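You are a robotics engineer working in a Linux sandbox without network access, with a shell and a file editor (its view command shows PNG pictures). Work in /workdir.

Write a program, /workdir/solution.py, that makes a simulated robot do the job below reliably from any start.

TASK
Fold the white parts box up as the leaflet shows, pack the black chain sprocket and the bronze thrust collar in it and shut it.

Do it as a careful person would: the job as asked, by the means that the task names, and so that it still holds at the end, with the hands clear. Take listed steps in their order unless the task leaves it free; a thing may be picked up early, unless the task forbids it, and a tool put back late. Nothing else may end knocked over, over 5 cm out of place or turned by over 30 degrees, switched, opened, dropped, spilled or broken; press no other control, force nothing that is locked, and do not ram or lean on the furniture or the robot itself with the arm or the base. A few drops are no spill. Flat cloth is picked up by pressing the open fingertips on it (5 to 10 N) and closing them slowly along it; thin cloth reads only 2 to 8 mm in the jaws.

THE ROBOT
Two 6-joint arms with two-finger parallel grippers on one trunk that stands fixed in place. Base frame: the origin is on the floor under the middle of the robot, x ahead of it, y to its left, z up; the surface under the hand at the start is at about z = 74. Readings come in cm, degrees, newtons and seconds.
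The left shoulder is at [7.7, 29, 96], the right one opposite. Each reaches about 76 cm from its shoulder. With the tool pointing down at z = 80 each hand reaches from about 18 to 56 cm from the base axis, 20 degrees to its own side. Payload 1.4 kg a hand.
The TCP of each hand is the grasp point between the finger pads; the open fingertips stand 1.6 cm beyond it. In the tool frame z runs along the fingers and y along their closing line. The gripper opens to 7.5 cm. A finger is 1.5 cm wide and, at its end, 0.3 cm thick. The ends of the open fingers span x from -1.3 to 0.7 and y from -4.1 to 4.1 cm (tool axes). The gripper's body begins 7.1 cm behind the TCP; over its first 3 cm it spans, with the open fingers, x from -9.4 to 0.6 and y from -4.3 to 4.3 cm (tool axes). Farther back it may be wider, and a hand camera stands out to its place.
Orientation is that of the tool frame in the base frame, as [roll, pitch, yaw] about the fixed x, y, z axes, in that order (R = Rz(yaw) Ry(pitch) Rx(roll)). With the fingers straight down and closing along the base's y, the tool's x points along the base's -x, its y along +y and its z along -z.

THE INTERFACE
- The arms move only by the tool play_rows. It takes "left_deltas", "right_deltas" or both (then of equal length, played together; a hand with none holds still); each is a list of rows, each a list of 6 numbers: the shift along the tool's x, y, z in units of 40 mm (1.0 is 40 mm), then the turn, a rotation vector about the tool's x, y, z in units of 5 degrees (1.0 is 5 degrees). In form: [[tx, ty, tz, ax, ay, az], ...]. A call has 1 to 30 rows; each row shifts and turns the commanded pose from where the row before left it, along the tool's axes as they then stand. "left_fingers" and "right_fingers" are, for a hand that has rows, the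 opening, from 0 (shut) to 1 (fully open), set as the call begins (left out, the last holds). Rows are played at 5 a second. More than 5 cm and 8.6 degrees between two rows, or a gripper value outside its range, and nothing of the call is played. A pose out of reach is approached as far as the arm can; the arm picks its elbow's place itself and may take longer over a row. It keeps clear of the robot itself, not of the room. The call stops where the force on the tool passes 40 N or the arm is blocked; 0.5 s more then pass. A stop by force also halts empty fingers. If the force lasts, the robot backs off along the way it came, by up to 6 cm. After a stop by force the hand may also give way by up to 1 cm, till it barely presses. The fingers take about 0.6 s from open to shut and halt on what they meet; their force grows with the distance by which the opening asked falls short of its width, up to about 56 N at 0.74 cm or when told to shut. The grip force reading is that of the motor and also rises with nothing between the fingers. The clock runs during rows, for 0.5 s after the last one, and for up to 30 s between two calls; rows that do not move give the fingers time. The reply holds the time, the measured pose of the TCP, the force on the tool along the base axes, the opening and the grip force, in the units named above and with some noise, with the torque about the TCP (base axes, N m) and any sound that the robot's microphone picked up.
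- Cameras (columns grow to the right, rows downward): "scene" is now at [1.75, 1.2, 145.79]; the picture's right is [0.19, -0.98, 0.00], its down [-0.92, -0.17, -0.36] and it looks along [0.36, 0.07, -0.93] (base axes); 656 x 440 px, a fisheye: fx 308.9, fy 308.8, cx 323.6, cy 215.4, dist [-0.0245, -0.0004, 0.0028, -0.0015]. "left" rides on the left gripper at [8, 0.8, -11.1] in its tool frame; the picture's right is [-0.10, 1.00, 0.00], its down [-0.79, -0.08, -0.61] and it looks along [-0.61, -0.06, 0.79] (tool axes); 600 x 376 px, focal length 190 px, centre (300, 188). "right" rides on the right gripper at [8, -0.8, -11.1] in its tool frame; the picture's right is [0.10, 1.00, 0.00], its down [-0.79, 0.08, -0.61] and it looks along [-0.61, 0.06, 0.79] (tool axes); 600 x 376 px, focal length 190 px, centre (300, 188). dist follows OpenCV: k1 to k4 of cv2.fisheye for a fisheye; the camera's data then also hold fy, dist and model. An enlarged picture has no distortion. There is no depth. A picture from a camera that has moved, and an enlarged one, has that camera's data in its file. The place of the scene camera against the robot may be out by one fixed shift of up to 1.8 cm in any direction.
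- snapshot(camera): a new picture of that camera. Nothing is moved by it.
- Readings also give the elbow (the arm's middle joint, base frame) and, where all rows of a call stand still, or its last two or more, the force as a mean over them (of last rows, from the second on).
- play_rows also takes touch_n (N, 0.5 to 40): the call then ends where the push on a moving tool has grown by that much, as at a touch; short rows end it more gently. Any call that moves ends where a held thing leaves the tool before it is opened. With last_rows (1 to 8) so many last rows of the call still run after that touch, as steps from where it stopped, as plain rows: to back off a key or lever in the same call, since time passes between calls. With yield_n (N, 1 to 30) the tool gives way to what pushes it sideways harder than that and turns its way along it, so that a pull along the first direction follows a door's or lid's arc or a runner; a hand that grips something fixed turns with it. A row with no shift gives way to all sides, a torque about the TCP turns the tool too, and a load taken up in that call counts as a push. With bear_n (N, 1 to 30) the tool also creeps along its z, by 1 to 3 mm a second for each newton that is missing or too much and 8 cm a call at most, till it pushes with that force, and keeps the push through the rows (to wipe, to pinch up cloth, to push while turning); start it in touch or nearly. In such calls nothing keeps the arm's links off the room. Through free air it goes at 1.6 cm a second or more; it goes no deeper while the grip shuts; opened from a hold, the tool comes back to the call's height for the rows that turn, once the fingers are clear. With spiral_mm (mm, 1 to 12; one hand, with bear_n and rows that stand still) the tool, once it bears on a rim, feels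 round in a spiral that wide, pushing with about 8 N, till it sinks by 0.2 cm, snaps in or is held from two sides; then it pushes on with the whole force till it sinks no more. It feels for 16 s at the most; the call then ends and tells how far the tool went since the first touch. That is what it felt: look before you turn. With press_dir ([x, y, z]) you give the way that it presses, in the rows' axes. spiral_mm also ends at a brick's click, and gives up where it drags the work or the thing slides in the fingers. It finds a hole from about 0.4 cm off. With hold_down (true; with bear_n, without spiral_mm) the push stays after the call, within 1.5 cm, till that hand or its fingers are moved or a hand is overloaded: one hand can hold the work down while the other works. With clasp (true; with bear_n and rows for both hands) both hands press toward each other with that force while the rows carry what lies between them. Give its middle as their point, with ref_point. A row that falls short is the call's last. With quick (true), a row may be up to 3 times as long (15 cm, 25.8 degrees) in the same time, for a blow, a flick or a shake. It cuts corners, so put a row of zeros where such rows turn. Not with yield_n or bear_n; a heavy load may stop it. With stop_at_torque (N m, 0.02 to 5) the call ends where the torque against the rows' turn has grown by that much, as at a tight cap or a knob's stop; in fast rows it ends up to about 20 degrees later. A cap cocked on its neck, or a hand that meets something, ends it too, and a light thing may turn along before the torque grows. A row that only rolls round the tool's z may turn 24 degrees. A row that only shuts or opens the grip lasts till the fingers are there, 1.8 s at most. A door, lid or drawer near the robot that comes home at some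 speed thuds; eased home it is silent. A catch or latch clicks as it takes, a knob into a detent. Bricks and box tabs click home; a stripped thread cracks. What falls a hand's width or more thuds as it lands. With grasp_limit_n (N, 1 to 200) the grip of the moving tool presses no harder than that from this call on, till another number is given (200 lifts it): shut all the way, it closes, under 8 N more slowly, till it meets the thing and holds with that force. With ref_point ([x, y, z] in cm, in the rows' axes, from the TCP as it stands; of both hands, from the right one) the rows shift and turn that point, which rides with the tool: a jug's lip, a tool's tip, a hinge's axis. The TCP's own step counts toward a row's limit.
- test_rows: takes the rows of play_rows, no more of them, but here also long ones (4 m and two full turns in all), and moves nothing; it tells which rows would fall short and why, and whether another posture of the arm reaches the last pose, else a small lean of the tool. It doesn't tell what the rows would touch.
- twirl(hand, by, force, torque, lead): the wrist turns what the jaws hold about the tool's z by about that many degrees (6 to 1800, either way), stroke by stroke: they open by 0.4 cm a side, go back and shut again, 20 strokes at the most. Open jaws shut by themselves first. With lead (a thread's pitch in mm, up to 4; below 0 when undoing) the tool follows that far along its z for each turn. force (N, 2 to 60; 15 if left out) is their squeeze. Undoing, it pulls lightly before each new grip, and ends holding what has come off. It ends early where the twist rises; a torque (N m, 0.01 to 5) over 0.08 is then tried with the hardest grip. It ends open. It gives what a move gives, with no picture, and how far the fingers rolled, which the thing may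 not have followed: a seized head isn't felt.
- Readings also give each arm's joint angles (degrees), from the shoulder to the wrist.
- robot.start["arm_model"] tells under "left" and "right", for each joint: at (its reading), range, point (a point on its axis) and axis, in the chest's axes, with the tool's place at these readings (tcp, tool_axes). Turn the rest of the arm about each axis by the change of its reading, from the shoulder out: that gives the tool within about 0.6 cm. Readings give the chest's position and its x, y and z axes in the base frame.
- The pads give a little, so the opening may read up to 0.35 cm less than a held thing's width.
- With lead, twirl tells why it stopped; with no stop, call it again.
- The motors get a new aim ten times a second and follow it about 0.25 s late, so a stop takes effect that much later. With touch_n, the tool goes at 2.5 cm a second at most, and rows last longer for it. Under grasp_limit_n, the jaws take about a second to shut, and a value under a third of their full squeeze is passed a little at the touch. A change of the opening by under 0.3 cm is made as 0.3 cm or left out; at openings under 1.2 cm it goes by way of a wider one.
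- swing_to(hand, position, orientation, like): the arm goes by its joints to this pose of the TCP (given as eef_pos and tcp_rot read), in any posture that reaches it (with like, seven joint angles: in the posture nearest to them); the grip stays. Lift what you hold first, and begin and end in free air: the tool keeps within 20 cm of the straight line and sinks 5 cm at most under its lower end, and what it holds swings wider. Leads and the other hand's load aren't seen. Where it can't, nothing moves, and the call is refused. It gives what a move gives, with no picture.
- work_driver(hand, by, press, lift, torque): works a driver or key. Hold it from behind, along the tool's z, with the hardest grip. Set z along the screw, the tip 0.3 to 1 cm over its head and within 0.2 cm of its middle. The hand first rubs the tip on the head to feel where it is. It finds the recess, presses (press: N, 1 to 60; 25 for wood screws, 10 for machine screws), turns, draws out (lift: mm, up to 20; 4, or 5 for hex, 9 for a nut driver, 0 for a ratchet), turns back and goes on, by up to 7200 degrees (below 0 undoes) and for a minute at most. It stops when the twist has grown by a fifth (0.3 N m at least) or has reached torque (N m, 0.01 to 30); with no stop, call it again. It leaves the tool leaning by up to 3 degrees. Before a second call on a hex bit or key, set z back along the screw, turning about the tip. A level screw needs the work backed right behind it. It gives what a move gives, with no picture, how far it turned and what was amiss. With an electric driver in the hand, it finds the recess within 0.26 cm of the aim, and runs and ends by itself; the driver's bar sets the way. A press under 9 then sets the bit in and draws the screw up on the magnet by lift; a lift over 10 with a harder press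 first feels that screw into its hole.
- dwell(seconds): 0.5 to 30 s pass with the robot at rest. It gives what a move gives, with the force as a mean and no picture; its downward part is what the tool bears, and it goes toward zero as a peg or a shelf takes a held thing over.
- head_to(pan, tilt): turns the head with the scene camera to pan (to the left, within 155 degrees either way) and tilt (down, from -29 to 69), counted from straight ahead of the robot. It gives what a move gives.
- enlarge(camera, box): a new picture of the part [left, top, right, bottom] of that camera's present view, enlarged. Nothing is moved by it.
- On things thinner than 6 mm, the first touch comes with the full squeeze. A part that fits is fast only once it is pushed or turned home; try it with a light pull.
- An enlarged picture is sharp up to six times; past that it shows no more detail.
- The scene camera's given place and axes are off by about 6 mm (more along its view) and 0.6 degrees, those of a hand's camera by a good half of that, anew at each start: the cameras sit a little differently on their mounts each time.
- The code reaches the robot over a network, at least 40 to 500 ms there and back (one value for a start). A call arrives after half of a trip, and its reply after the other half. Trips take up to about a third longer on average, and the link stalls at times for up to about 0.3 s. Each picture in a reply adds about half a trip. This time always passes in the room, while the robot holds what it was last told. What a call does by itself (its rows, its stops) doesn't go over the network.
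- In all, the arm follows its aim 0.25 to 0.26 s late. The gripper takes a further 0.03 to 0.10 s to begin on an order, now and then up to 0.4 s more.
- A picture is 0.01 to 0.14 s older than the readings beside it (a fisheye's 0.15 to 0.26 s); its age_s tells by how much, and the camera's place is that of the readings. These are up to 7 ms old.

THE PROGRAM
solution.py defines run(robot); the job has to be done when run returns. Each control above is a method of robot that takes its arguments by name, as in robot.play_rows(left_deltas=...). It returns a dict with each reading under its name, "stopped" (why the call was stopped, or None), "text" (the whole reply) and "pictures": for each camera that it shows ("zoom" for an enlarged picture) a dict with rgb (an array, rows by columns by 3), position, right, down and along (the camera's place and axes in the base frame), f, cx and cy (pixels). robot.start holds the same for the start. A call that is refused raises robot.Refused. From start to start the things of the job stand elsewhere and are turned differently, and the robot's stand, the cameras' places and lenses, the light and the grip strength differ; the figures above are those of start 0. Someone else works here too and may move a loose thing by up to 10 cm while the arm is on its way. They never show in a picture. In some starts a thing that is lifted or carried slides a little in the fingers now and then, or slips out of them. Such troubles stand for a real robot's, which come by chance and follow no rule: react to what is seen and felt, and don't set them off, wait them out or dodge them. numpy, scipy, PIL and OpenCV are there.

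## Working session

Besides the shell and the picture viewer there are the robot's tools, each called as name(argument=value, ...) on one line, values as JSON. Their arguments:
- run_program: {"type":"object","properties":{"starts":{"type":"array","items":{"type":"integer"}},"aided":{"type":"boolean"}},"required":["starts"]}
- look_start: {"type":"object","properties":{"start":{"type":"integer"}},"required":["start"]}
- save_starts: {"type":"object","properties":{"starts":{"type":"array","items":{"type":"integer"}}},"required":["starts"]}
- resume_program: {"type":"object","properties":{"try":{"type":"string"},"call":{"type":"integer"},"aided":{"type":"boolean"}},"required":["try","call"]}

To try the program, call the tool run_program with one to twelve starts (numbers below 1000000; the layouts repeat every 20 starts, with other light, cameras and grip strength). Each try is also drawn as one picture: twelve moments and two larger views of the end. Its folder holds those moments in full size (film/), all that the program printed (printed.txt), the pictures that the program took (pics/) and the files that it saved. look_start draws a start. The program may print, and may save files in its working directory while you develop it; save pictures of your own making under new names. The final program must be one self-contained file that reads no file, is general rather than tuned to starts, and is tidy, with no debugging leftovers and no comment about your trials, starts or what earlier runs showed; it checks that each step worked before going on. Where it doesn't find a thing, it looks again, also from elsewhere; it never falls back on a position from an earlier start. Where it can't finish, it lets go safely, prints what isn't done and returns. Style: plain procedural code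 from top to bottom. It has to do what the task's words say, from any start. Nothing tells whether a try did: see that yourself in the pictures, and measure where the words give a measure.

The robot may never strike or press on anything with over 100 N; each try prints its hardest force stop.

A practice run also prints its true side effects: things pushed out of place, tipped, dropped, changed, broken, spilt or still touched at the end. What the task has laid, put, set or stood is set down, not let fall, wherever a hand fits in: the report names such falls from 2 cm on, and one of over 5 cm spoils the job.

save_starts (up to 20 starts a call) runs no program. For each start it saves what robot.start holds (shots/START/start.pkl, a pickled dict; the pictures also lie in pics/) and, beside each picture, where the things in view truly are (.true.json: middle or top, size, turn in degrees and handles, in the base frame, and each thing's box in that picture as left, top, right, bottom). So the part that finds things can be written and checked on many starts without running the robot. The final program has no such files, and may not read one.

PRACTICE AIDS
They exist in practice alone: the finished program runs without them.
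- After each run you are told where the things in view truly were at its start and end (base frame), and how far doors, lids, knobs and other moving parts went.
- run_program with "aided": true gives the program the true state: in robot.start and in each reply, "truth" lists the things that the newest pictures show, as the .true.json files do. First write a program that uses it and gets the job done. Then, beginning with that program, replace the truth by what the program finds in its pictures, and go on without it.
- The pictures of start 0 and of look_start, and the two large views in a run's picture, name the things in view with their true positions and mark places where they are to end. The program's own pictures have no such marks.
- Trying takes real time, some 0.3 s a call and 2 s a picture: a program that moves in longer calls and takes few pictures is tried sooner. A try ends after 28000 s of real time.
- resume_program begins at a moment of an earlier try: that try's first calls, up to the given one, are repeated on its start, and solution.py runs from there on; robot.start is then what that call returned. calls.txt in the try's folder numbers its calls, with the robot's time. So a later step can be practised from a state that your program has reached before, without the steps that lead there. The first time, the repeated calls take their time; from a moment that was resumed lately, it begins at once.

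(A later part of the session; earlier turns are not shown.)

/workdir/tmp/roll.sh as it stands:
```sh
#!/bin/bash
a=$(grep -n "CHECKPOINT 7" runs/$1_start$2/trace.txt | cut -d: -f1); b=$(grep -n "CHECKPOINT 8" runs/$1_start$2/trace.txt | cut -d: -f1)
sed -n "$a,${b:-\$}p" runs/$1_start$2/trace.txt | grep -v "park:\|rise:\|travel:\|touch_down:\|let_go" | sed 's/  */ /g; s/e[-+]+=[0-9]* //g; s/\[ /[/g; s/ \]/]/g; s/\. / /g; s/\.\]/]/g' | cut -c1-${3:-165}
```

```bash
cd /workdir; cat src/e_plan.py src/f_look.py
```

```text
# ---------------------------------------------------------------- placing the box within the arms' reach

def plate_gap(points):
    """Distance from the robot's own base plate."""
    beyond = points[..., ::2] - [17.8, 86.5]
    return norm(np.maximum(beyond, 0)) + np.minimum(beyond.max(-1), 0)


def room_gap(points):
    """Distance from the base plate, from the leaflet and from the top of the higher bench at the table's end."""
    x, y, z = np.moveaxis(points, -1, 0)
    along, behind, up = np.moveaxis((points - S.leaflet.foot) @ S.leaflet.axes, -1, 0)
    leaflet = np.max([-behind, abs(along) - S.leaflet.half_width, up - 32], 0) - 0.7
    bench = np.max([S.table_edge + 26 - x, y - S.table_end - 3, abs(z - 91) - 9], 0)
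    return np.min([plate_gap(points), leaflet, bench], 0)


def parts_gap(points):
    """Distance from the parts that lie on the table."""
    gaps = [norm(points - [*place, TABLE]) - 2.8 for place in S.parts]
    return np.min(gaps + [np.full(points.shape[:-1], 99)], 0)


def body_gap(arm, centres, radii):
    """How far an arm's spheres stay from the room and the parts, and those of its hand from its own shoulder."""
    shoulder = norm(np.maximum(centres - arm.base, [-99, -99, 0])) - np.where(radii < 3.5, 9, -9)
    return (np.min([room_gap(centres), parts_gap(centres), shoulder], 0) - radii).min((1, 2))


def blank_rims(boxes):
    """Points along the blank's edges with the box in each of these places."""
    turns, shifts = panel_frames(np.r_[0, 0, 0, S.x[3:]])[:2]
    rim = (np.einsum("nij,nj->ni", turns[EDGE_PANEL], EDGE) + shifts[EDGE_PANEL])[::8]
    return (spin(2, boxes[:, None, 2]) @ rim[..., None])[..., 0] + np.c_[boxes[:, :2], 0 * boxes[:, 0]][:, None]


def margins(way, boxes):
    """How easily (1 is enough) the arms take a way's poses with the box in each of these places."""
    turn, shift = spin(2, boxes[:, None, 2]), np.c_[boxes[:, :2], np.full(len(boxes), TABLE)][:, None]
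    aims = []
    for arm, poses, _ in way.poses:
        points, R = map(np.array, zip(*poses))
        aims.append(aims_for(arm, (turn @ points[..., None])[..., 0] + shift, turn @ R))
    margin = np.min([slack(arm, q).min(1) / 4 for (arm, _, _), q in zip(way.poses, aims)], 0)
    for group in np.array_split(np.nonzero(margin > 0)[0], len(boxes) // 100 + 1):
        if not len(group):
            continue
        bodies = [balls(arm, q[group], opening) for (arm, _, opening), q in zip(way.poses, aims)]
        gaps = [body_gap(arm, *body) for (arm, _, _), body in zip(way.poses, bodies)]
        if len(bodies) == 2:
            (a, radii), (b, _) = bodies
            gaps.append((norm(a[:, :, :, None] - b[:, :, None]) - radii[:, None] - radii).min((1, 2, 3)) - 4.5)
        margin[group] = np.minimum(margin[group], np.min(gaps, 0))
    return margin


def blank_margins(boxes):
    """How well (1 is enough) the blank lies on the table and clear of other things in these places."""
    points = blank_rims(boxes)
    height = points[..., 2] - TABLE
    under_plate = np.where(height < 4, 5, 1) * (points[..., 0] < 25)
    gaps = np.minimum(room_gap(points + under_plate[..., None] * [1, 0, 0]), parts_gap(points) - 1.2 - 0.9 * height)
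    end = 9 if lid_up() else 24
    spine = spin(2, boxes[:, None, 2])[..., :2, :2] @ np.array(mirrored([(6, -14), (6, end)]))[..., None]
    on_table = spine[..., 0] + boxes[:, None, :2] - [S.table_edge, S.table_end]
    barred = [norm((boxes - place) * [1, 1, 20]) - 3 for place in S.barred]
    return np.min([gaps.min(1), on_table.min((1, 2))] + barred, 0)


SLIP = 0.2  # how much farther pressing fingertips go than the blank under them


def ways_to_shift(by_wall):
    """Holds for moving the box: on a side wall that stands, or on its floor."""
    if by_wall:
        holds = [(np.array([s * 8, -2 * lid_up(), 3.2]), pointing(heading))
                 for s in (-1, 1) if angle(("side", s)) > 66 for heading in (90, 270)]
    else:
        holds = [(np.array([0, 0, 0.3]), pointing(heading)) for heading in (0, 90, 180, 270)]
    return [SimpleNamespace(arm=arm, hold=(point, R), ready=(np.r_[point[:2], 9], R),
                            poses=[(arm, [(point, R), (np.r_[point[:2], 9], R)], 6)])
            for arm in S.arms.values() for point, R in holds]


def drag(way, goal):
    """Slides the flat blank there under the open fingertips."""
    shift, press = np.r_[goal[:2] - S.x[:2], 0], 9
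    touch_down(way.arm, way.hold, press)
    way.arm.force = 0.6 * press * shift / max(norm(shift), 3) - [0, 0, press]
    S.x[POSE] += (1 + SLIP) * shift
    move(way.arm, [way.hold])
    move(way.arm, [way.hold], force=[0, 0, -press], rows=2)
    move(way.arm, [(way.hold[0] + [0, 0, 0.3], way.hold[1])], force=[0, 0, 0], rows=2)
    S.x[POSE] -= SLIP * shift
    forget(POSE, [2.2, 2.2, 0.1])


def carry(way, goal):
    """Slides and turns the box there by a side wall."""
    if angle("front") < 45:
        S.doubt = {**S.doubt, ("side", int(np.sign(way.hold[0][0]))): (30, 96)}
    move(way.arm, [way.hold])
    move(way.arm, [way.hold], opening=0, rows=4, grasp_limit_n=45)
    if way.arm.opening > 1:
        raise Failed("the side wall isn't in the fingers")
    S.x[POSE] = goal
    move(way.arm, [way.hold], turn_speed=20)
    move(way.arm, [way.hold], opening=4, rows=2)
    forget(POSE, [1.2, 1.2, 0.07])


def shift_box(ways, least, by_wall):
    """Moves the box to where one of these ways is that easy, and the next steps too. Tells whether it could."""
    here, holds = S.x[None, POSE], ways_to_shift(by_wall)
    if not holds:
        return False
    yaws = S.x[2] + np.radians(np.arange(-48, 49, 8) if by_wall else 0)
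    boxes = np.stack(np.meshgrid(np.arange(26, 47, 1.5), np.arange(-12, 36, 3.0), yaws), -1).reshape(-1, 3)
    boxes = boxes[blank_margins(boxes) > 1.5 * least - 0.8]
    boxes = boxes[blank_margins((boxes + here) / 2) > min(0, 1.5 * least - 0.8, *blank_margins(here))]
    ends = boxes + (0 if by_wall else SLIP) * (boxes - here)
    reach = np.array([np.minimum(margins(hold, ends), margins(hold, here)) for hold in holds])
    suited = (reach.max(0) > 0.7) & (np.max([margins(way, boxes) for way in ways], 0) > least)
    if not suited.any():
        return False
    score = 100 * suited - 0.025 * norm(boxes[:, :2] - here[:, :2]) - abs(boxes[:, 2] - here[:, 2])
    for step, weight in zip([ways] + S.next_steps, (1, 0.5, 0.5, 0.5, 0.5)):
        ease = np.max([margins(way, boxes[suited]) for way in step], 0)
        score[suited] += weight * np.clip(ease, 0, 2.5)
        suited[suited] = ease > 1.5
    hold = holds[reach[:, score.argmax()].argmax()]
    travel(hold.arm, *hold.ready, OPEN)
    look(hold.arm)
    (carry if by_wall else drag)(hold, boxes[score.argmax()])
    move(hold.arm, [hold.ready])
    look(hold.arm)
    return True


def station(ways):
    """The best of these ways to do a step, after moving the box to where there is a good one."""
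    for least in (1, 0.7, 0.5, 0.4, 0.3, 0.2, 0.1):
        ease = [margins(way, S.x[None, POSE])[0] for way in ways]
        if min(max(ease), blank_margins(S.x[None, POSE])[0] + 1.5) > least or lid_slope() > 75:
            return ways[np.argmax(ease)]
        if not shift_box(ways, least, by_wall=True) and S.parts:
            shift_box(ways, least, by_wall=False)
    raise Failed("the box can't be brought within reach")


def arrive(ways):
    """The way to do a step, with its hand over its place and the box seen from there."""
    for least in (0.45, 0.25, 0):
        last = S.way if S.doubt and any(way is S.way for way in ways) else None
        S.way = way = last or station(ways)
        travel(way.arm, *way.ready, OPEN)
        look(way.arm)
        if margins(way, S.x[None, POSE])[0] > least or lid_slope() > 75:
            return way
    raise Failed("the box doesn't stay within reach")


# ---------------------------------------------------------------- looking about

HEAD_POSES = ((10, 62), (-10, 55), (30, 68))  # pan and tilt


def picture(camera):
    return make_view(camera, S.robot.snapshot(camera=camera)["pictures"][camera])


def overview(pan, tilt):
    """A picture of the table from the head, with both arms out of the way."""
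    for arm in S.arms.values():
        park(arm)
    read(S.robot.head_to(pan=pan, tilt=tilt))
    return picture("scene")


def from_above(view, xs, ys, height=0):
    """The picture's colours on a level grid over the table, the grid, and where it is in view."""
    points = np.stack(np.meshgrid(xs, ys, TABLE + height, indexing="ij"), -1)[:, :, 0]
    eye, axes, _ = camera_pose(view, S.x)
    pixels = project(view, eye, axes, points)
    colours = cv2.remap(view.rgb, pixels.astype(np.float32), None, cv2.INTER_LINEAR) + 5.0
    return colours, points[..., :2], in_plain_view(view, S.x, eye, points, pixels)


def largest(mask):
    mask = cv2.morphologyEx(mask.astype(np.uint8), cv2.MORPH_OPEN, np.ones((3, 3)))
    _, labels, stats, _ = cv2.connectedComponentsWithStats(mask, connectivity=4)
    if len(stats) < 2:
        raise Failed("the table and the leaflet aren't seen")
    return labels == 1 + stats[1:, cv2.CC_STAT_AREA].argmax()


def survey(view):
    """Finds the table's near and right edges and the leaflet's foot, by their tints beside the blank's."""
    colours, grid, _ = from_above(view, np.arange(8, 85, 0.5), np.arange(-55, 65, 0.5))
    warmth = colours[..., 0] / colours[..., 2]
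    warmth /= np.median(warmth[norm(grid - S.x[:2]) < 7])
    wood = largest(warmth > 1.3)
    S.table_edge = np.percentile(grid[wood.argmax(0), 0, 0][wood.sum(0) > 40], 30)
    S.table_end = np.median(grid[0, wood.argmax(1), 1][wood.sum(1) > 40])
    hull = cv2.convexHull(grid[largest((warmth < 0.87) & (grid[..., 0] > S.table_edge + 10))].astype(np.float32))
    corners = cv2.approxPolyDP(hull, 1.2, True)[:, 0]
    sides = np.roll(corners, -1, axis=0) - corners
    k = np.argmin(sides[:, 1] + corners[:, 0] + sides[:, 0] / 2)
    S.leaflet = SimpleNamespace(foot=np.r_[corners[k] + sides[k] / 2, TABLE], half_width=norm(sides[k]) / 2 + 2,
                                axes=spin(2, np.arctan2(sides[k, 1], sides[k, 0])) @ spin(0, np.radians(-20)))


def find_discs(view, xs, ys):
    """The places of round, dark or yellow things of the parts' size on the table, the plainest first."""
    colours, grid, free = from_above(view, xs, ys, 0.5)
    light = np.dstack([np.log(colours), np.log(colours) @ [3, -6, 3]])  # the last is low on bronze, dull or glinting
    across, along = np.meshgrid(*[np.arange(-4.5, 4.6, xs[1] - xs[0])] * 2)
    radius, sector = np.hypot(across, along), np.arctan2(across, along) // (np.pi / 4) % 8

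    def mean(image, zone):
        return cv2.filter2D(image, -1, zone / zone.sum(), borderType=cv2.BORDER_REPLICATE)

    inside = [mean(light, (abs(radius - 1.9) < 0.6) & (sector == k)) for k in range(8)]
    around = [mean(light, (abs(radius - 3.4) < 0.6) & (sector == k)) for k in range(8)]
    contrast = np.sort(np.minimum(np.subtract(around, inside), 1), 0)
    score = (contrast[:2].mean(0) + contrast.mean(0)).max(-1) / 2 * (mean(free * 1.0, radius < 3.2) > 0.9)
    places = []
    while score.max() > 0.42 and len(places) < 3:
        best = grid.reshape(-1, 2)[score.argmax()]
        weight = np.maximum(score - 0.8 * score.max(), 0) * (norm(grid - best) < 2)
        places.append((grid * weight[..., None]).sum((0, 1)) / weight.sum())
        score[norm(grid - best) < 5] = 0
    return places


def find_box(shift, turn):
    """Finds the box from the head, up to so many cm and degrees from where it is thought to be."""
    for pan, tilt in HEAD_POSES:
        view, before = overview(pan, tilt), S.x.copy()
        S.x = search_pose(view, S.x, shift, turn, 1.4, S.doubt)
        forget(POSE, [2, 2, 0.08])
        if see(view, S.doubt):
            S.doubt, S.way = {name: (angle(name) - 15, angle(name) + 15) for name in S.doubt}, None
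            return view
        S.x = before
    raise Failed("the box isn't found")


def along_plate(y):
    """A picture from the right hand of the strip of the table that the robot's base plate hides from the head."""
    arm = S.arms["right"]
    glide(arm, aims_for(arm, np.array([28, y, TABLE + 12]), pointing(180, 15, 0)), opening=OPEN)
    view = picture(arm.hand)
    park(arm)
    return view


def find_parts(count):
    """Finds up to so many parts on the table, and lists the darker one first."""
    viewpoints = [(overview, pose, 0, 60) for pose in HEAD_POSES] + [(along_plate, [y], -6, 15) for y in (-22, -2)]
    S.parts, shades = [], []
    for look_from, pose, near, far in viewpoints:
        if len(S.parts) >= count:
            break
        view = look_from(*pose)
        xs, ys = S.table_edge + np.arange(near, far, 0.4), np.arange(S.table_end, 55, 0.4)
        for place in find_discs(view, xs[xs < 75], ys):
            apart = norm(place - S.x[:2]) > 9 and all(norm(place - known) > 5 for known in S.parts)
            if apart and room_gap(np.r_[place, TABLE]) > -1.5 and len(S.parts) < count:
                S.parts.append(place)
                shades.append(from_above(view, *(place[:, None] + np.arange(-2, 2.1)))[0][..., 0].mean())
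    S.parts = [S.parts[k] for k in np.argsort(shades)]


def look(arm):
    """Finds the box and the angles of the creases in doubt with this hand's camera, if need be from higher up."""
    aim, seen = arm.aim, see(picture(arm.hand), S.doubt)
    if not seen:
        rise(arm, pose_at(arm, aim)[0][2] - TABLE + 6)
        seen = see(picture(arm.hand), S.doubt)
        glide(arm, aim)
    if not seen:
        raise Failed("the box isn't seen")
    S.doubt = {}


def calibrate(arm):
    """Learns how a hand and its camera are off their readings, by looking at the blank in several ways."""
    side, found = -arm.sign, 0
    middle = np.array([31, side * np.clip(side * S.x[1], -2, 28), TABLE + 10])
    for shift, turn, lean, towards in (([0, 3, 3], 0, 0, 0), ([3, 6, 0], -70, 15, 180), ([-1, 0, 0], 15, 20, 90),
                                       ([-2, 5, -2], -80, 15, 0)):
        glide(arm, aims_for(arm, middle + np.multiply(shift, [1, side, 1]),
                            pointing(180 + side * turn, lean, side * towards)), opening=OPEN)
        view = picture(arm.hand)
        fit_fingertips(view)
        found += see(view, {}, roughly=found < 2)
    park(arm)
    if found < 2:
        raise Failed(f"the {arm.hand} hand's camera doesn't make out the blank")


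def get_ready(robot):
    """Parks the arms and finds the things on the table."""
    S.robot, S.arms = robot, {hand: make_arm(robot.start, hand) for hand in HANDS}
    S.safe_height, S.next_steps, S.parts, S.doubt, S.way, S.heard = 8, [], [], {}, None, ""
    S.table_edge, S.table_end = 19, -100  # the robot's base plate hides what is nearer from the head
    S.leaflet = SimpleNamespace(foot=0, axes=np.eye(3), half_width=0)
    read(robot.start)
    start_estimate(38, 15, 0)
    for arm in S.arms.values():
        swing(arm, parked(arm, 0))
    survey(find_box(22, 180))
    find_parts(2)
    if len(S.parts) < 2:
        raise Failed("a part isn't found")
```

```bash
cd /workdir; for s in 165 143; do echo "=== $s"; tmp/roll.sh 113 $s 170 | grep -v "snap_tabs:8\|hold_sides\|glide\|carry\|shift_box" | head -90; done
```

```text
=== 165
== 707 #371 CHECKPOINT 7 s-=80 e--=86 s+=80 e+-=85 B[33.8, 4.7, 74.2],1,0
 look 40 #374 r ok=True 131/0.93 dpose [2 -1.8] -3.1 {} 0.1s inner=23 s-=80 e--=86 s+=80 e+-=85 B[33.8, 4.7, 74.2],1,0
 look 41 #377 l ok=True 163/0.95 dpose [2.1 -1.9] -3.0 {} 0.1s inner=23 s-=80 e--=86 s+=80 e+-=85 B[33.8, 4.7, 74.2],1,0
#383 raise_front:5 r [0 -22.2 5.5] d [0.1 -0.1 -0.1] F [-0 0 2] op 0.00 g 42 inner=23 s-=89 e--=86 s+=91 e+-=85 B[34.0, 4.7, 74.1],0,0
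#384 raise_front:6 r [0 -18.2 0.5] d [0 -0.1 0] F [1 -1 2] op 0.00 g 42 inner=23 s-=89 e--=86 s+=91 e+-=85 B[34.0, 4.7, 74.1],0,0
#385 raise_front:8 r [-5.6 -8.7 9.7] d [-0.3 -0.5 -0.4] F [4 -1 -2] op 0.00 g 42 front=46 top=11 inner=43 s-=89 e--=86 s+=91 e+-=88 B[33.3, 5.8, 74.3],-7,1
#386 raise_front:10 r [-5.6 -9.7 8.9] d [-0 -0.6 -0.2] F [-0 -1 3] op 2.49 g 0 front=51 top=8 inner=38 s-=89 e--=86 s+=91 e+-=88 B[33.3, 5.8, 74.3],-7,1
#387 raise_front:10 r [-5.6 -10.6 8.1] d [-0.2 -0.5 -0.2] F [-1 -1 2] op 4.98 g 0 front=53 top=8 inner=37 s-=89 e--=86 s+=91 e+-=88 B[33.4, 5.8, 74.2],-7,1
#388 roll_over:9 r [-5.6 -6.8 7.5] d [0.1 -0.4 0.1] F [-3 -4 3] op 4.99 g 0 front=79 top=8 inner=37 s-=89 e--=89 s+=91 e+-=89 B[33.4, 5.8, 74.1],-7,0
#389 roll_over:9 r [-5.6 -5.9 5.9] d [0.3 0.1 0.6] F [-3 -2 4] op 5.60 g 0 front=90 top=9 inner=40 s-=89 e--=90 s+=91 e+-=90 B[33.4, 5.8, 74.1],-7,0
#390 roll_over:9 r [-5.6 -6.3 4.3] d [0.4 1 1] F [-4 -1 6] op 6.03 g 2 front=90 top=14 inner=66 s-=89 e--=90 s+=91 e+-=90 B[33.4, 5.8, 74.1],-7,0
#391 roll_over:9 r [-5.6 -6.6 3.4] d [0.3 0.6 0.4] F [-3 -2 5] op 5.75 g 0 front=88 top=13 inner=110 s-=89 e--=90 s+=91 e+-=90 B[33.4, 5.8, 74.1],-7,0
#392 roll_over:9 r [-5.6 -6.8 3] d [0.5 1.1 0.2] F [-4 -1 5] op 5.27 g 2 front=86 top=11 inner=123 s-=89 e--=89 s+=92 e+-=90 B[33.4, 5.8, 74.1],-7,0
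#393 roll_over:9 r [-5.6 -7 2.9] d [0.6 1.2 -0.1] F [-5 -2 4] op 4.60 g 2 front=89 top=10 inner=135 s-=89 e--=90 s+=92 e+-=90 B[33.4, 5.8, 74.1],-7,0
#394 roll_over:9 r [-5.6 -7 2.8] d [0.8 1.5 -0.1] F [-3 -1 4] op 3.62 g 1 front=90 top=10 inner=139 s-=89 e--=90 s+=91 e+-=90 B[33.5, 5.7, 74.1],-6,0
#395 snap_tabs:4 r [-5.6 -7.3 2.6] d [1 2.1 0.1] F [-4 -2 2] op 2.30 g 9 front=90 top=18 inner=137 s-=90 e--=90 s+=91 e+-=90 B[33.6, 5.6, 74.1],-5,0
#436 snap_tabs:11 r [4.8 -7.3 6] d [1.1 0.6 0.8] F [2 1 7] op 1.46 g 0 front=90 top=56 inner=121 s-=91 e--=90 s+=92 e+-=90 B[33.7, 5.5, 74.1],-3,0
#437 snap_tabs:12 r [-5.6 -7.3 2.3] d [1.3 0.9 0.3] F [1 1 5] op 2.95 g 0 front=90 top=50 inner=118 s-=91 e--=90 s+=92 e+-=90 B[33.7, 5.5, 74.1],-3,0
#438 unroll:3 r [-5.6 -7 2.8] d [0.6 0.5 -0.3] F [5 5 -2] op 3.56 g 1 front=90 top=47 inner=118 s-=91 e--=90 s+=92 e+-=90 B[33.7, 5.5, 74.1],-3,0
#439 unroll:3 r [-5.6 -7 2.9] d [0.3 0.4 -0.1] F [3 3 -3] op 4.56 g 0 front=88 top=43 inner=111 s-=91 e--=90 s+=92 e+-=90 B[33.7, 5.5, 74.1],-3,0
#440 unroll:3 r [-5.6 -6.8 3] d [-0 0.2 0.1] F [4 5 -2] op 5.18 g 1 front=87 top=40 inner=104 s-=91 e--=90 s+=92 e+-=90 B[33.7, 5.5, 74.1],-3,0
#441 unroll:3 r [-5.6 -6.6 3.4] d [-0.1 -0 0.3] F [4 2 -2] op 5.78 g 0 front=81 top=36 inner=91 s-=91 e--=89 s+=92 e+-=89 B[33.7, 5.5, 74.1],-3,0
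#442 unroll:3 r [-5.6 -6.3 4.3] d [-0.1 -0.2 0] F [3 1 -2] op 6.08 g 0 front=59 top=34 inner=85 s-=91 e--=88 s+=92 e+-=89 B[33.7, 5.5, 74.1],-3,0
#443 unroll:5 r [-5.2 -9.2 5.1] d [-0.1 -0.2 0.1] F [4 2 -2] op 7.48 g 0 front=42 top=32 inner=80 s-=91 e--=88 s+=92 e+-=88 B[33.7, 5.5, 74.1],-3,0
#444 unroll:6 r [-3.9 -12.6 9.9] d [-0.1 -0.2 0.2] F [0 2 -3] op 7.48 g 0 front=42 top=32 inner=80 s-=91 e--=88 s+=92 e+-=88 B[33.7, 5.5, 74.1],-3,0
#445 roll_over:15 l [0.4 5.6 5.6] d [-0.3 -0.8 -0.4] F [1 0 -2] op 5.22 g 0 front=42 top=32 inner=80 s-=85 e--=86 s+=82 e+-=86 B[33.5, 5.5, 74.1],-3,0
#446 roll_over:16 l [0.4 5.6 9.5] d [-0.1 -0.8 -0.2] F [-0 -1 -2] op 5.24 g 0 front=42 top=32 inner=80 s-=80 e--=86 s+=80 e+-=85 B[33.5, 5.5, 74.2],-3,0
PRINT #447 the tabs haven't clicked; trying again
 look 42 #452 s ok=True 209/0.86 dpose [2.1 -1.8] -3.0 {'top': 35.0, 'inner': -35.7} 12.3s front=42 top=32 inner=80 s-=80 e--=86 B[33.5, 5.5, 74.2],-3,0
 look 43 #456 r ok=True 115/0.96 dpose [2.1 -1.8] -3.0 {'top': 34.9, 'inner': -36.4} 0.9s front=42 top=32 inner=80 s-=80 e--=86 s+=80 e+-=85 B[33.5, 5.5, 74.2],-3,0
 look 44 #459 l ok=True 202/0.93 dpose [2.1 -1.9] -3.0 {'top': 34.9, 'inner': -34.9} 0.1s front=42 top=32 inner=80 s-=80 e--=86 s+=80 e+-=85 B[33.5, 5.5, 74.2],-3,0
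#465 raise_front:5 r [-3.4 -14.4 9.4] d [0 -0.2 -0.1] F [-3 0 0] op 5.98 g 0 front=42 top=32 inner=80 s-=90 e--=86 s+=87 e+-=85 B[33.5, 5.5, 74.1],-3,0
#466 raise_front:6 r [-3.4 -10.4 4.4] d [0.2 0.2 0.3] F [-3 -2 2] op 5.98 g 0 front=44 top=32 inner=80 s-=90 e--=86 s+=87 e+-=85 B[33.5, 5.5, 74.1],-4,0
#467 raise_front:8 r [-5.6 -8.1 3.6] d [0.6 0.5 0.7] F [2 -1 4] op 6.00 g 0 front=58 top=33 inner=85 s-=90 e--=88 s+=88 e+-=98 B[33.5, 5.5, 74.1],-4,0
#468 roll_over:9 r [-5.6 -6.6 3.4] d [0.5 0.5 0.9] F [-2 -3 7] op 5.71 g 2 front=74 top=32 inner=82 s-=91 e--=89 s+=91 e+-=119 B[33.5, 5.6, 74.1],-3,0
 >> stopped in row 3 (right hand): the held thing left the tool; the commanded pose is now the measured one
#470 roll_over:9 l [0.4 5.6 5.4] d [-0.3 -0.5 -0.2] F [-2 -1 14] op 5.16 g 0 front=77 top=21 inner=93 s-=91 e--=89 s+=92 e+-=121 B[33.5, 5.6, 74.1],-3,0
#471 roll_over:9 r [-5.6 -6.8 3] d [0.5 0.7 1.5] F [-1 -3 11] op 5.19 g 1 front=77 top=21 inner=92 s-=91 e--=89 s+=92 e+-=121 B[33.5, 5.6, 74.1],-3,0
#471 roll_over:9 r [-5.6 -6.8 3] d [0.5 0.7 1.5] F [-1 -3 11] op 5.19 g 1 front=77 top=21 inner=92 s-=91 e--=89 s+=92 e+-=121 B[33.5, 5.6, 74.1],-3,0
#472 roll_over:9 r [-5.6 -7 2.9] d [0.5 0.9 1.8] F [-1 -5 11] op 4.84 g 14 front=78 top=12 inner=101 s-=91 e--=89 s+=92 e+-=121 B[33.5, 5.6, 74.1],-3,0
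#473 roll_over:9 r [-5.6 -7 2.8] d [0.7 0.8 2.2] F [-1 -8 12] op 4.28 g 38 front=82 top=-16 inner=126 s-=91 e--=89 s+=92 e+-=120 B[33.5, 5.6, 74.1],-3,0
#474 unroll:3 r [-5.6 -7 2.8] d [0.5 0.8 2.3] F [1 -6 9] op 4.28 g 38 front=82 top=-16 inner=126 s-=91 e--=89 s+=92 e+-=120 B[33.5, 5.6, 74.1],-3,0
#475 unroll:3 r [-5.6 -7 2.9] d [0.3 1 2] F [5 3 6] op 4.65 g 4 front=79 top=5 inner=108 s-=91 e--=89 s+=92 e+-=119 B[33.5, 5.6, 74.1],-3,0
#476 unroll:3 r [-5.6 -6.8 3] d [0.3 0.8 1.4] F [4 2 5] op 5.26 g 1 front=78 top=7 inner=108 s-=91 e--=89 s+=92 e+-=114 B[33.5, 5.6, 74.1],-3,0
#477 unroll:3 r [-5.6 -6.6 3.4] d [0.1 0.3 0.4] F [3 3 -0] op 5.78 g 1 front=74 top=11 inner=109 s-=91 e--=89 s+=92 e+-=98 B[33.5, 5.6, 74.1],-3,0
#478 unroll:3 r [-5.6 -6.3 4.3] d [-0.1 -0.3 -0.5] F [3 2 -2] op 6.07 g 0 front=52 top=4 inner=80 s-=91 e--=88 s+=92 e+-=97 B[33.5, 5.6, 74.1],-3,0
#479 unroll:5 r [-5.2 -9.2 5.1] d [-0.2 -0 -0.5] F [3 3 -2] op 7.47 g 0 front=48 top=3 inner=79 s-=91 e--=88 s+=92 e+-=97 B[33.5, 5.6, 74.1],-3,0
#480 unroll:6 r [-3.9 -12.6 9.9] d [-0 -0.2 -0.4] F [-0 1 -2] op 7.47 g 0 front=48 top=3 inner=79 s-=91 e--=88 s+=92 e+-=97 B[33.5, 5.6, 74.1],-3,0
#481 roll_over:15 l [0.4 5.6 5.6] d [-0.8 -0.2 -0.2] F [-0 -1 -3] op 5.20 g 0 front=48 top=3 inner=79 s-=83 e--=86 s+=81 e+-=86 B[33.5, 5.6, 74.2],-3,0
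#482 roll_over:16 l [0.4 5.6 9.5] d [-0.2 -0.4 0.1] F [-1 0 -1] op 5.20 g 0 front=48 top=3 inner=79 s-=80 e--=86 s+=80 e+-=85 B[33.5, 5.6, 74.2],-3,0
PRINT #483 the tabs haven't clicked; trying again
 look 45 #488 s ok=True 239/0.88 dpose [2.2 -1.9] -2.7 {'front': -4.7, 'top': 32.2, 'inner': -26.4} 9.7s front=48 top=3 inner=79 s-=80 e--=86 B[33.5, 5.6, 74.2],-3,0
 look 46 #492 r ok=True 107/0.82 dpose [2.1 -1.9] -2.8 {'front': -4.0, 'top': 31.6, 'inner': -28.3} 0.9s front=48 top=3 inner=79 s-=80 e--=86 s+=80 e+-=85 B[33.5, 5.6, 74
 look 47 #495 l ok=True 152/0.89 dpose [2.1 -1.9] -2.8 {'front': -3.8, 'top': 31.6, 'inner': -28.4} 0.2s front=48 top=3 inner=79 s-=80 e--=86 s+=80 e+-=85 B[33.5, 5.6, 74
#501 raise_front:5 r [-3.5 -15.8 10.8] d [0.3 -0.1 -0.1] F [1 1 1] op 5.97 g 0 front=48 top=3 inner=79 s-=89 e--=86 s+=88 e+-=86 B[33.5, 5.6, 74.1],-3,0
#502 raise_front:6 r [-3.5 -11.8 5.8] d [-0 0.1 0.1] F [-3 -3 2] op 5.97 g 0 front=49 top=3 inner=79 s-=89 e--=86 s+=88 e+-=86 B[33.5, 5.6, 74.1],-3,0
#503 raise_front:8 r [-5.6 -8 5.5] d [0.1 -0 0.2] F [1 -1 4] op 5.97 g 0 front=62 top=7 inner=94 s-=89 e--=88 s+=88 e+-=87 B[33.5, 5.6, 74.1],-3,0
#504 roll_over:9 r [-5.6 -6.3 4.3] d [-0.1 -0.2 -0.2] F [-4 -3 4] op 5.98 g 1 front=71 top=11 inner=105 s-=89 e--=88 s+=88 e+-=92 B[33.5, 5.6, 74.1],-3,0
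#505 roll_over:9 r [-5.6 -6.6 3.4] d [-0.1 0.7 0.5] F [-3 -2 6] op 5.70 g 1 front=79 top=11 inner=104 s-=90 e--=89 s+=89 e+-=101 B[33.5, 5.6, 74.1],-3,0
 >> stopped in row 3 (right hand): the held thing left the tool; the commanded pose is now the measured one
#507 roll_over:9 l [0.4 5.6 5.4] d [-0.1 -0.2 -0.2] F [-3 -2 12] op 5.12 g 0 front=83 top=10 inner=106 s-=90 e--=89 s+=92 e+-=89 B[33.5, 5.6, 74.1],-3,0
#508 roll_over:9 r [-5.6 -6.8 3] d [0.1 0.9 0.5] F [-3 -3 7] op 5.33 g 2 front=78 top=12 inner=110 s-=90 e--=89 s+=92 e+-=89 B[33.5, 5.6, 74.1],-3,0
#508 roll_over:9 r [-5.6 -6.8 3] d [0.1 0.9 0.5] F [-3 -3 7] op 5.33 g 2 front=78 top=12 inner=110 s-=90 e--=89 s+=92 e+-=89 B[33.5, 5.6, 74.1],-3,0
#509 roll_over:9 r [-5.6 -7 2.9] d [0.1 1.2 0.8] F [-3 -3 8] op 4.71 g 16 front=80 top=2 inner=122 s-=90 e--=89 s+=92 e+-=90 B[33.5, 5.6, 74.1],-3,0
#510 roll_over:9 r [-5.6 -7 2.8] d [0.2 1.1 1] F [-4 -5 8] op 4.38 g 53 front=82 top=-5 inner=129 s-=90 e--=89 s+=92 e+-=90 B[33.5, 5.6, 74.2],-3,0
#511 snap_tabs:4 r [-5.6 -7.3 2.6] d [0.1 1 -0.1] F [-3 -0 4] op 2.73 g 2 front=90 top=16 inner=135 s-=90 e--=90 s+=92 e+-=90 B[33.5, 5.5, 74.1],-3,0
 >> heard: click, click
#522 snap_tabs:11 r [4.8 -7.3 6] d [0.1 0.2 -0.1] F [-1 0 6] op 1.51 g 0 front=90 top=92 inner=88 s-=91 e--=90 s+=91 e+-=90 B[33.6, 5.5, 74.1],-3,0
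#523 snap_tabs:12 r [-5.6 -7.3 2.3] d [0.2 -0.1 -0.4] F [0 -0 0] op 3.01 g 0 front=90 top=91 inner=88 s-=91 e--=90 s+=91 e+-=90 B[33.6, 5.5, 74.1],-3,0
#524 roll_over:12 r [-5.6 -7.3 9.3] d [0 -0.3 -0.6] F [-1 0 -2] op 3.02 g 0 front=90 top=91 inner=88 s-=91 e--=90 s+=91 e+-=90 B[33.6, 5.5, 74.1],-3,0
#525 roll_over:15 l [0.4 5.6 5.6] d [-0.7 0.1 -0.2] F [1 0 -3] op 5.20 g 0 front=90 top=91 inner=88 s-=90 e--=90 s+=91 e+-=90 B[33.4, 5.6, 74.1],-3,0
#526 roll_over:16 l [0.4 5.6 9.5] d [0 -0 0] F [0 -1 -3] op 5.20 g 0 front=90 top=91 inner=88 s-=90 e--=90 s+=91 e+-=90 B[33.4, 5.6, 74.1],-3,0
== 978 #527 roll_front front=90 top=91 inner=88 s-=90 e--=90 s+=91 e+-=90 B[33.4, 5.6, 74.1],-3,0
== 978 #527 CHECKPOINT 8 front=90 top=91 inner=88 s-=90 e--=90 s+=91 e+-=90 B[33.4, 5.6, 74.1],-3,0
=== 143
== 618 #303 CHECKPOINT 7 s-=75 e--=86 s+=80 e+-=86 B[35.5, 5.8, 74.2],-9,0
 look 34 #306 r ok=True 158/0.96 dpose [-0.5 0.8] 1.2 {} 0.1s inner=21 s-=75 e--=86 s+=80 e+-=86 B[35.5, 5.8, 74.2],-9,0
 look 35 #309 l ok=True 155/0.96 dpose [-0.5 0.8] 1.2 {} 0.1s inner=21 s-=75 e--=86 s+=80 e+-=86 B[35.5, 5.8, 74.2],-9,0
#315 raise_front:5 r [0 -22.4 5.5] d [-0.3 -0.4 -0.2] F [0 1 3] op 0.00 g 42 inner=21 s-=87 e--=86 s+=87 e+-=86 B[35.5, 5.9, 74.1],-9,0
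#316 raise_front:6 r [0 -18.4 0.5] d [0.1 -0.2 0] F [-3 -2 3] op 0.00 g 42 inner=21 s-=87 e--=86 s+=87 e+-=86 B[35.5, 5.9, 74.1],-9,0
#317 raise_front:8 r [-5.6 -8.9 9.8] d [-0.1 -0.5 -0.1] F [-2 -4 2] op 0.00 g 42 front=62 top=9 inner=35 back=2 s-=88 e--=87 s+=88 e+-=87 B[35.4, 5.9, 74.5],-9,2
#318 raise_front:10 r [-5.6 -9.9 9] d [-0.1 -0.5 -0.1] F [0 0 3] op 2.50 g 0 front=66 top=7 inner=32 back=2 s-=88 e--=87 s+=88 e+-=87 B[35.4, 5.9, 74.4],-9,2
#319 raise_front:10 r [-5.6 -10.8 8.2] d [-0.1 -0.5 -0.1] F [-1 -1 3] op 4.99 g 0 front=66 top=6 inner=32 back=2 s-=88 e--=87 s+=88 e+-=87 B[35.4, 5.9, 74.4],-9,2
#320 roll_over:9 r [-5.6 -6.8 7.5] d [-0.2 -0.8 -0.4] F [-3 -5 3] op 4.98 g 0 front=90 top=10 inner=35 s-=88 e--=90 s+=87 e+-=90 B[35.4, 5.9, 74.3],-9,1
#321 roll_over:9 r [-5.6 -5.9 5.9] d [-0.3 -0.7 -0.2] F [-5 -5 5] op 5.58 g 0 front=90 top=26 inner=48 s-=88 e--=90 s+=88 e+-=90 B[35.4, 6.0, 74.1],-9,0
#322 roll_over:9 r [-5.6 -6.3 4.3] d [-0.2 0.1 0.2] F [-4 -2 4] op 5.99 g 1 front=90 top=46 inner=50 s-=88 e--=90 s+=88 e+-=90 B[35.4, 6.0, 74.1],-9,0
#323 roll_over:9 r [-5.6 -6.6 3.4] d [0.2 0.5 0] F [-4 -2 4] op 5.71 g 1 front=90 top=61 inner=55 s-=88 e--=90 s+=88 e+-=90 B[35.4, 6.1, 74.1],-9,0
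#324 roll_over:9 r [-5.6 -6.8 3] d [0.4 0.5 -0.4] F [-4 -2 3] op 5.23 g 1 front=88 top=74 inner=60 s-=88 e--=90 s+=88 e+-=90 B[35.4, 6.1, 74.1],-9,0
#325 roll_over:9 r [-5.6 -7 2.9] d [0.5 0.7 -0.5] F [-3 -3 4] op 4.65 g 1 front=88 top=77 inner=64 s-=88 e--=89 s+=88 e+-=89 B[35.4, 6.1, 74.1],-9,0
#326 roll_over:9 r [-5.6 -7 2.8] d [0.6 0.8 -0.5] F [-5 -2 4] op 3.67 g 1 front=88 top=77 inner=70 s-=88 e--=89 s+=88 e+-=89 B[35.4, 6.1, 74.1],-9,0
FORCED ABORT
#327 snap_tabs:4 r [-5.6 -7.3 2.6] d [0.7 0.5 -0.4] F [-5 -5 3] op 1.60 g 15 front=89 top=76 inner=94 s-=88 e--=90 s+=88 e+-=90 B[35.4, 6.1, 74.1],-9,0
#328 snap_tabs:5 r [4.9 -7.3 6] d [0.5 0.5 0.4] F [-0 -1 5] op 1.56 g 13 front=89 top=75 inner=96 s-=88 e--=90 s+=88 e+-=90 B[35.4, 6.1, 74.1],-9,0
#329 snap_tabs:5 r [-5.6 -7.3 2.3] d [0.7 0.4 -0.1] F [1 1 4] op 2.96 g 0 front=90 top=73 inner=91 s-=88 e--=91 s+=88 e+-=92 B[35.4, 6.1, 74.1],-9,0
#330 unroll:3 r [-5.6 -7 2.8] d [0.5 0.4 -0.1] F [5 5 -0] op 3.58 g 1 front=88 top=67 inner=82 s-=88 e--=89 s+=88 e+-=89 B[35.4, 6.1, 74.1],-9,0
#331 unroll:3 r [-5.6 -7 2.9] d [0.1 0.4 -0.1] F [5 4 -1] op 4.58 g 0 front=87 top=64 inner=78 s-=88 e--=89 s+=88 e+-=89 B[35.4, 6.1, 74.1],-9,0
#332 unroll:3 r [-5.6 -6.8 3] d [-0.1 0.3 0] F [4 4 -1] op 5.17 g 1 front=85 top=60 inner=73 s-=88 e--=89 s+=88 e+-=89 B[35.4, 6.1, 74.1],-9,0
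#333 unroll:3 r [-5.6 -6.6 3.4] d [-0.3 -0 0.1] F [3 2 -2] op 5.79 g 0 front=82 top=55 inner=68 s-=88 e--=89 s+=88 e+-=89 B[35.4, 6.1, 74.1],-9,0
#334 unroll:3 r [-5.6 -6.3 4.3] d [-0.2 -0.3 0] F [4 3 -2] op 6.08 g 0 front=68 top=51 inner=64 s-=88 e--=88 s+=88 e+-=88 B[35.4, 6.1, 74.1],-9,0
#335 unroll:5 r [-5.2 -9.2 5.1] d [0 -0.2 -0] F [3 2 -3] op 7.47 g 0 front=44 top=42 inner=53 s-=88 e--=86 s+=88 e+-=86 B[35.4, 6.1, 74.1],-9,0
#336 unroll:6 r [-3.9 -12.6 9.9] d [0 -0.2 -0.1] F [-1 0 -2] op 7.47 g 0 front=42 top=40 inner=51 s-=88 e--=86 s+=88 e+-=86 B[35.4, 6.1, 74.1],-9,0
#337 roll_over:15 l [0.3 5.6 5.6] d [-0.9 -0.5 0] F [1 0 -3] op 4.91 g 0 front=42 top=40 inner=51 s-=83 e--=86 s+=82 e+-=86 B[35.4, 6.1, 74.1],-9,0
#338 roll_over:16 l [0.3 5.6 9.5] d [-0.5 -0.4 0.3] F [-0 -1 -3] op 4.91 g 0 front=42 top=40 inner=51 s-=75 e--=86 s+=80 e+-=86 B[35.4, 6.1, 74.2],-9,0
PRINT #339 the tabs haven't clicked; trying again
 look 36 #344 s ok=True 239/0.91 dpose [-0.5 0.6] 1.0 {'top': 35.0, 'inner': -33.4} 11.4s front=42 top=40 inner=51 s-=75 s+=80 B[35.4, 6.1, 74.2],-9,0
 look 37 #348 r ok=True 160/0.92 dpose [-0.5 0.6] 1.0 {'top': 35.1, 'inner': -33.3} 1.1s front=42 top=40 inner=51 s-=75 e--=86 s+=80 e+-=86 B[35.4, 6.1, 74.2],-9,0
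 look 38 #351 l ok=True 149/0.89 dpose [-0.5 0.6] 1.0 {'top': 35.1, 'inner': -33.2} 0.1s front=42 top=40 inner=51 s-=75 e--=86 s+=80 e+-=86 B[35.4, 6.1, 74.2],-9,0
#357 raise_front:5 r [-3.4 -15.4 10.4] d [-0.1 -0.2 0] F [0 1 2] op 5.98 g 0 front=42 top=40 inner=51 s-=85 e--=86 s+=87 e+-=86 B[35.4, 6.1, 74.1],-9,0
#358 raise_front:6 r [-3.4 -11.4 5.4] d [0 -0 0] F [-4 -3 3] op 5.98 g 0 front=44 top=42 inner=53 s-=85 e--=86 s+=87 e+-=86 B[35.4, 6.1, 74.1],-9,0
#359 raise_front:8 r [-5.6 -7.9 4.9] d [0.3 0.1 0.1] F [0 -1 4] op 5.98 g 0 front=60 top=49 inner=61 s-=85 e--=86 s+=87 e+-=86 B[35.4, 6.1, 74.1],-9,0
#360 roll_over:9 r [-5.6 -6.3 4.3] d [0.3 -0.1 0.1] F [-3 -5 5] op 6.01 g 0 front=76 top=47 inner=61 s-=86 e--=108 s+=87 e+-=88 B[35.4, 6.1, 74.1],-9,0
#361 roll_over:9 r [-5.6 -6.6 3.4] d [0.4 0.8 0.9] F [-3 -2 6] op 5.73 g 3 front=83 top=46 inner=61 s-=89 e--=118 s+=88 e+-=89 B[35.4, 6.1, 74.1],-9,0
#362 roll_over:9 r [-5.6 -6.8 3] d [0.5 1.1 1.3] F [-3 -5 9] op 5.12 g 8 front=87 top=39 inner=70 s-=92 e--=123 s+=89 e+-=89 B[35.5, 6.1, 74.1],-9,0
 >> stopped in row 2 (right hand): the held thing left the tool; the commanded pose is now the measured one
#364 roll_over:9 l [0.3 5.6 5.3] d [-0.6 -0.2 -0.4] F [-1 1 16] op 4.78 g 0 front=87 top=36 inner=74 s-=92 e--=121 s+=89 e+-=89 B[35.5, 6.1, 74.1],-9,0
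#365 roll_over:9 r [-5.6 -7 2.9] d [0.6 1.1 1.9] F [-3 -4 11] op 4.49 g 5 front=87 top=36 inner=74 s-=92 e--=121 s+=89 e+-=89 B[35.5, 6.1, 74.1],-9,0
#365 roll_over:9 r [-5.6 -7 2.9] d [0.6 1.1 1.9] F [-3 -4 11] op 4.49 g 5 front=87 top=36 inner=74 s-=92 e--=121 s+=89 e+-=89 B[35.5, 6.1, 74.1],-9,0
#366 roll_over:9 r [-5.6 -7 2.8] d [0.6 1.1 2.1] F [-2 -5 13] op 4.00 g 24 front=89 top=13 inner=98 s-=92 e--=119 s+=89 e+-=90 B[35.5, 6.1, 74.1],-9,0
#367 unroll:3 r [-5.6 -7 2.8] d [0.5 1 2.2] F [-4 -6 8] op 3.98 g 23 front=89 top=13 inner=99 s-=92 e--=117 s+=89 e+-=90 B[35.5, 6.1, 74.1],-9,0
#368 unroll:3 r [-5.6 -7 2.9] d [0.4 1 1.8] F [5 2 4] op 4.62 g 2 front=81 top=36 inner=81 s-=92 e--=107 s+=89 e+-=89 B[35.5, 6.1, 74.1],-9,0
#369 unroll:3 r [-5.6 -6.8 3] d [0.4 0.7 1] F [4 3 3] op 5.23 g 1 front=79 top=41 inner=79 s-=92 e--=101 s+=89 e+-=89 B[35.5, 6.1, 74.1],-9,0
#370 unroll:3 r [-5.6 -6.6 3.4] d [-0.1 0.3 0.3] F [4 2 0] op 5.82 g 1 front=75 top=44 inner=77 s-=92 e--=98 s+=89 e+-=89 B[35.5, 6.1, 74.1],-9,0
#371 unroll:3 r [-5.6 -6.3 4.3] d [-0.4 -0.2 -0.3] F [4 2 -1] op 5.82 g 0 front=69 top=44 inner=74 s-=92 e--=98 s+=89 e+-=88 B[35.5, 6.1, 74.1],-9,0
#372 unroll:5 r [-5.2 -9.2 5.1] d [-0.1 0.1 -0.5] F [3 2 -3] op 7.50 g 0 front=45 top=35 inner=55 s-=92 e--=98 s+=89 e+-=86 B[35.5, 6.1, 74.1],-9,0
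#373 unroll:6 r [-3.9 -12.6 9.9] d [-0.2 0 -0.3] F [-0 1 -4] op 7.50 g 0 front=45 top=34 inner=53 s-=92 e--=98 s+=89 e+-=86 B[35.5, 6.1, 74.1],-9,0
#374 roll_over:15 l [0.3 5.6 5.6] d [-0.7 -0.4 -0.4] F [0 1 -2] op 4.82 g 0 front=45 top=34 inner=53 s-=92 e--=88 s+=89 e+-=86 B[35.5, 6.1, 74.1],-9,0
#375 roll_over:16 l [0.3 5.6 9.5] d [0.1 -0.3 -0.2] F [-0 0 -3] op 4.82 g 0 front=45 top=34 inner=53 s-=75 e--=86 s+=80 e+-=86 B[35.5, 6.1, 74.2],-9,0
PRINT #376 the tabs haven't clicked; trying again
 look 39 #381 s ok=True 232/0.88 dpose [-0.6 0.7] 0.9 {'top': 35.3, 'inner': -32.9} 10.9s front=45 top=34 inner=53 s-=75 s+=80 B[35.5, 6.1, 74.2],-9,0
 look 40 #385 r ok=True 159/0.92 dpose [-0.5 0.7] 0.9 {'top': 35.1, 'inner': -33.8} 0.9s front=45 top=34 inner=53 s-=75 e--=86 s+=80 e+-=86 B[35.5, 6.1, 74.2],-9,0
 look 41 #388 l ok=True 150/0.89 dpose [-0.5 0.7] 0.9 {'top': 35.1, 'inner': -33.8} 0.2s front=45 top=34 inner=53 s-=75 e--=86 s+=80 e+-=86 B[35.5, 6.1, 74.2],-9,0
#394 raise_front:5 r [-3.6 -15.5 10.7] d [0.1 -0 -0] F [0 2 2] op 6.01 g 0 front=45 top=34 inner=53 s-=85 e--=86 s+=87 e+-=86 B[35.5, 6.1, 74.1],-9,0
#395 raise_front:6 r [-3.6 -11.5 5.7] d [-0.1 -0.2 0.1] F [-4 -3 2] op 6.01 g 0 front=46 top=34 inner=54 s-=85 e--=86 s+=87 e+-=86 B[35.5, 6.1, 74.1],-9,0
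#396 raise_front:8 r [-5.6 -8 5.2] d [0.1 0.1 0.1] F [-2 -3 2] op 6.01 g 0 front=60 top=42 inner=63 s-=86 e--=86 s+=87 e+-=86 B[35.5, 6.1, 74.1],-9,0
#397 roll_over:9 r [-5.6 -6.3 4.3] d [0.1 0 0] F [-3 -3 4] op 6.01 g 1 front=76 top=44 inner=66 s-=86 e--=100 s+=87 e+-=88 B[35.5, 6.1, 74.1],-9,0
#398 roll_over:9 r [-5.6 -6.6 3.4] d [0.2 0.9 0.7] F [-4 -2 7] op 5.75 g 2 front=83 top=41 inner=69 s-=88 e--=109 s+=88 e+-=89 B[35.5, 6.1, 74.1],-9,0
 >> stopped in row 3 (right hand): the held thing left the tool; the commanded pose is now the measured one
#400 roll_over:9 l [0.3 5.6 5.3] d [-0.6 -0.3 -0.3] F [-3 0 15] op 4.88 g 0 front=88 top=39 inner=74 s-=92 e--=114 s+=89 e+-=90 B[35.6, 6.2, 74.1],-10,0
#401 roll_over:9 r [-5.6 -6.8 3] d [0.3 1.1 1] F [-3 -2 8] op 5.21 g 2 front=87 top=39 inner=74 s-=92 e--=113 s+=89 e+-=89 B[35.6, 6.2, 74.1],-10,0
#401 roll_over:9 r [-5.6 -6.8 3] d [0.3 1.1 1] F [-3 -2 8] op 5.21 g 2 front=87 top=39 inner=74 s-=92 e--=113 s+=89 e+-=89 B[35.6, 6.2, 74.1],-10,0
 >> stopped in row 3 (right hand): the held thing left the tool; the commanded pose is now the measured one
#403 roll_over:9 l [0.3 5.6 5.3] d [-0.6 -0.3 -0.3] F [-0 1 16] op 4.88 g 0 front=82 top=40 inner=80 s-=92 e--=98 s+=89 e+-=89 B[35.6, 6.2, 74.1],-10,0
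#404 roll_over:9 r [-5.6 -7 2.9] d [0.4 0.3 0.2] F [-2 -2 5] op 4.69 g 1 front=85 top=46 inner=92 s-=92 e--=90 s+=89 e+-=89 B[35.6, 6.2, 74.1],-10,0
#404 roll_over:9 r [-5.6 -7 2.9] d [0.4 0.3 0.2] F [-2 -2 5] op 4.69 g 1 front=85 top=46 inner=92 s-=92 e--=90 s+=89 e+-=89 B[35.6, 6.2, 74.1],-10,0
#405 roll_over:9 r [-5.6 -7 2.8] d [0.5 0.4 -0.2] F [-4 -3 6] op 3.60 g 1 front=87 top=47 inner=100 s-=92 e--=90 s+=90 e+-=89 B[35.6, 6.0, 74.1],-9,0
#406 snap_tabs:4 r [-5.6 -7.3 2.6] d [0.5 -0 -0.4] F [-3 -5 3] op 0.90 g 17 front=90 top=57 inner=122 s-=92 e--=90 s+=90 e+-=90 B[35.6, 6.1, 74.1],-9,0
 >> heard: click, click
#413 snap_tabs:11 r [4.9 -7.3 6] d [0.4 0 0.2] F [-0 0 6] op 1.47 g 0 front=90 top=84 inner=95 s-=91 e--=90 s+=90 e+-=90 B[35.6, 6.0, 74.1],-9,0
#414 snap_tabs:12 r [-5.6 -7.3 2.3] d [0.6 -0.3 -0.4] F [-1 -1 4] op 2.96 g 0 front=90 top=84 inner=95 s-=91 e--=90 s+=90 e+-=90 B[35.6, 6.0, 74.1],-9,0
#415 roll_over:12 r [-5.6 -7.3 9.3] d [0.2 -0.5 -0.9] F [1 -0 -1] op 2.96 g 0 front=90 top=84 inner=95 s-=91 e--=90 s+=90 e+-=90 B[35.6, 6.0, 74.1],-9,0
#416 roll_over:15 l [0.3 5.6 5.6] d [-0.8 -0.5 -0.4] F [-1 1 -3] op 4.91 g 0 front=90 top=84 inner=95 s-=91 e--=90 s+=90 e+-=90 B[35.6, 6.0, 74.1],-9,0
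#417 roll_over:16 l [0.3 5.6 9.5] d [-0.2 -0.4 -0.2] F [1 -1 -3] op 4.91 g 0 front=90 top=84 inner=95 s-=91 e--=90 s+=90 e+-=90 B[35.6, 6.0, 74.2],-9,0
== 837 #418 roll_front front=90 top=84 inner=95 s-=91 e--=90 s+=90 e+-=90 B[35.6, 6.0, 74.2],-9,0
== 837 #418 CHECKPOINT 8 front=90 top=84 inner=95 s-=91 e--=90 s+=90 e+-=90 B[35.6, 6.0, 74.2],-9,0
```

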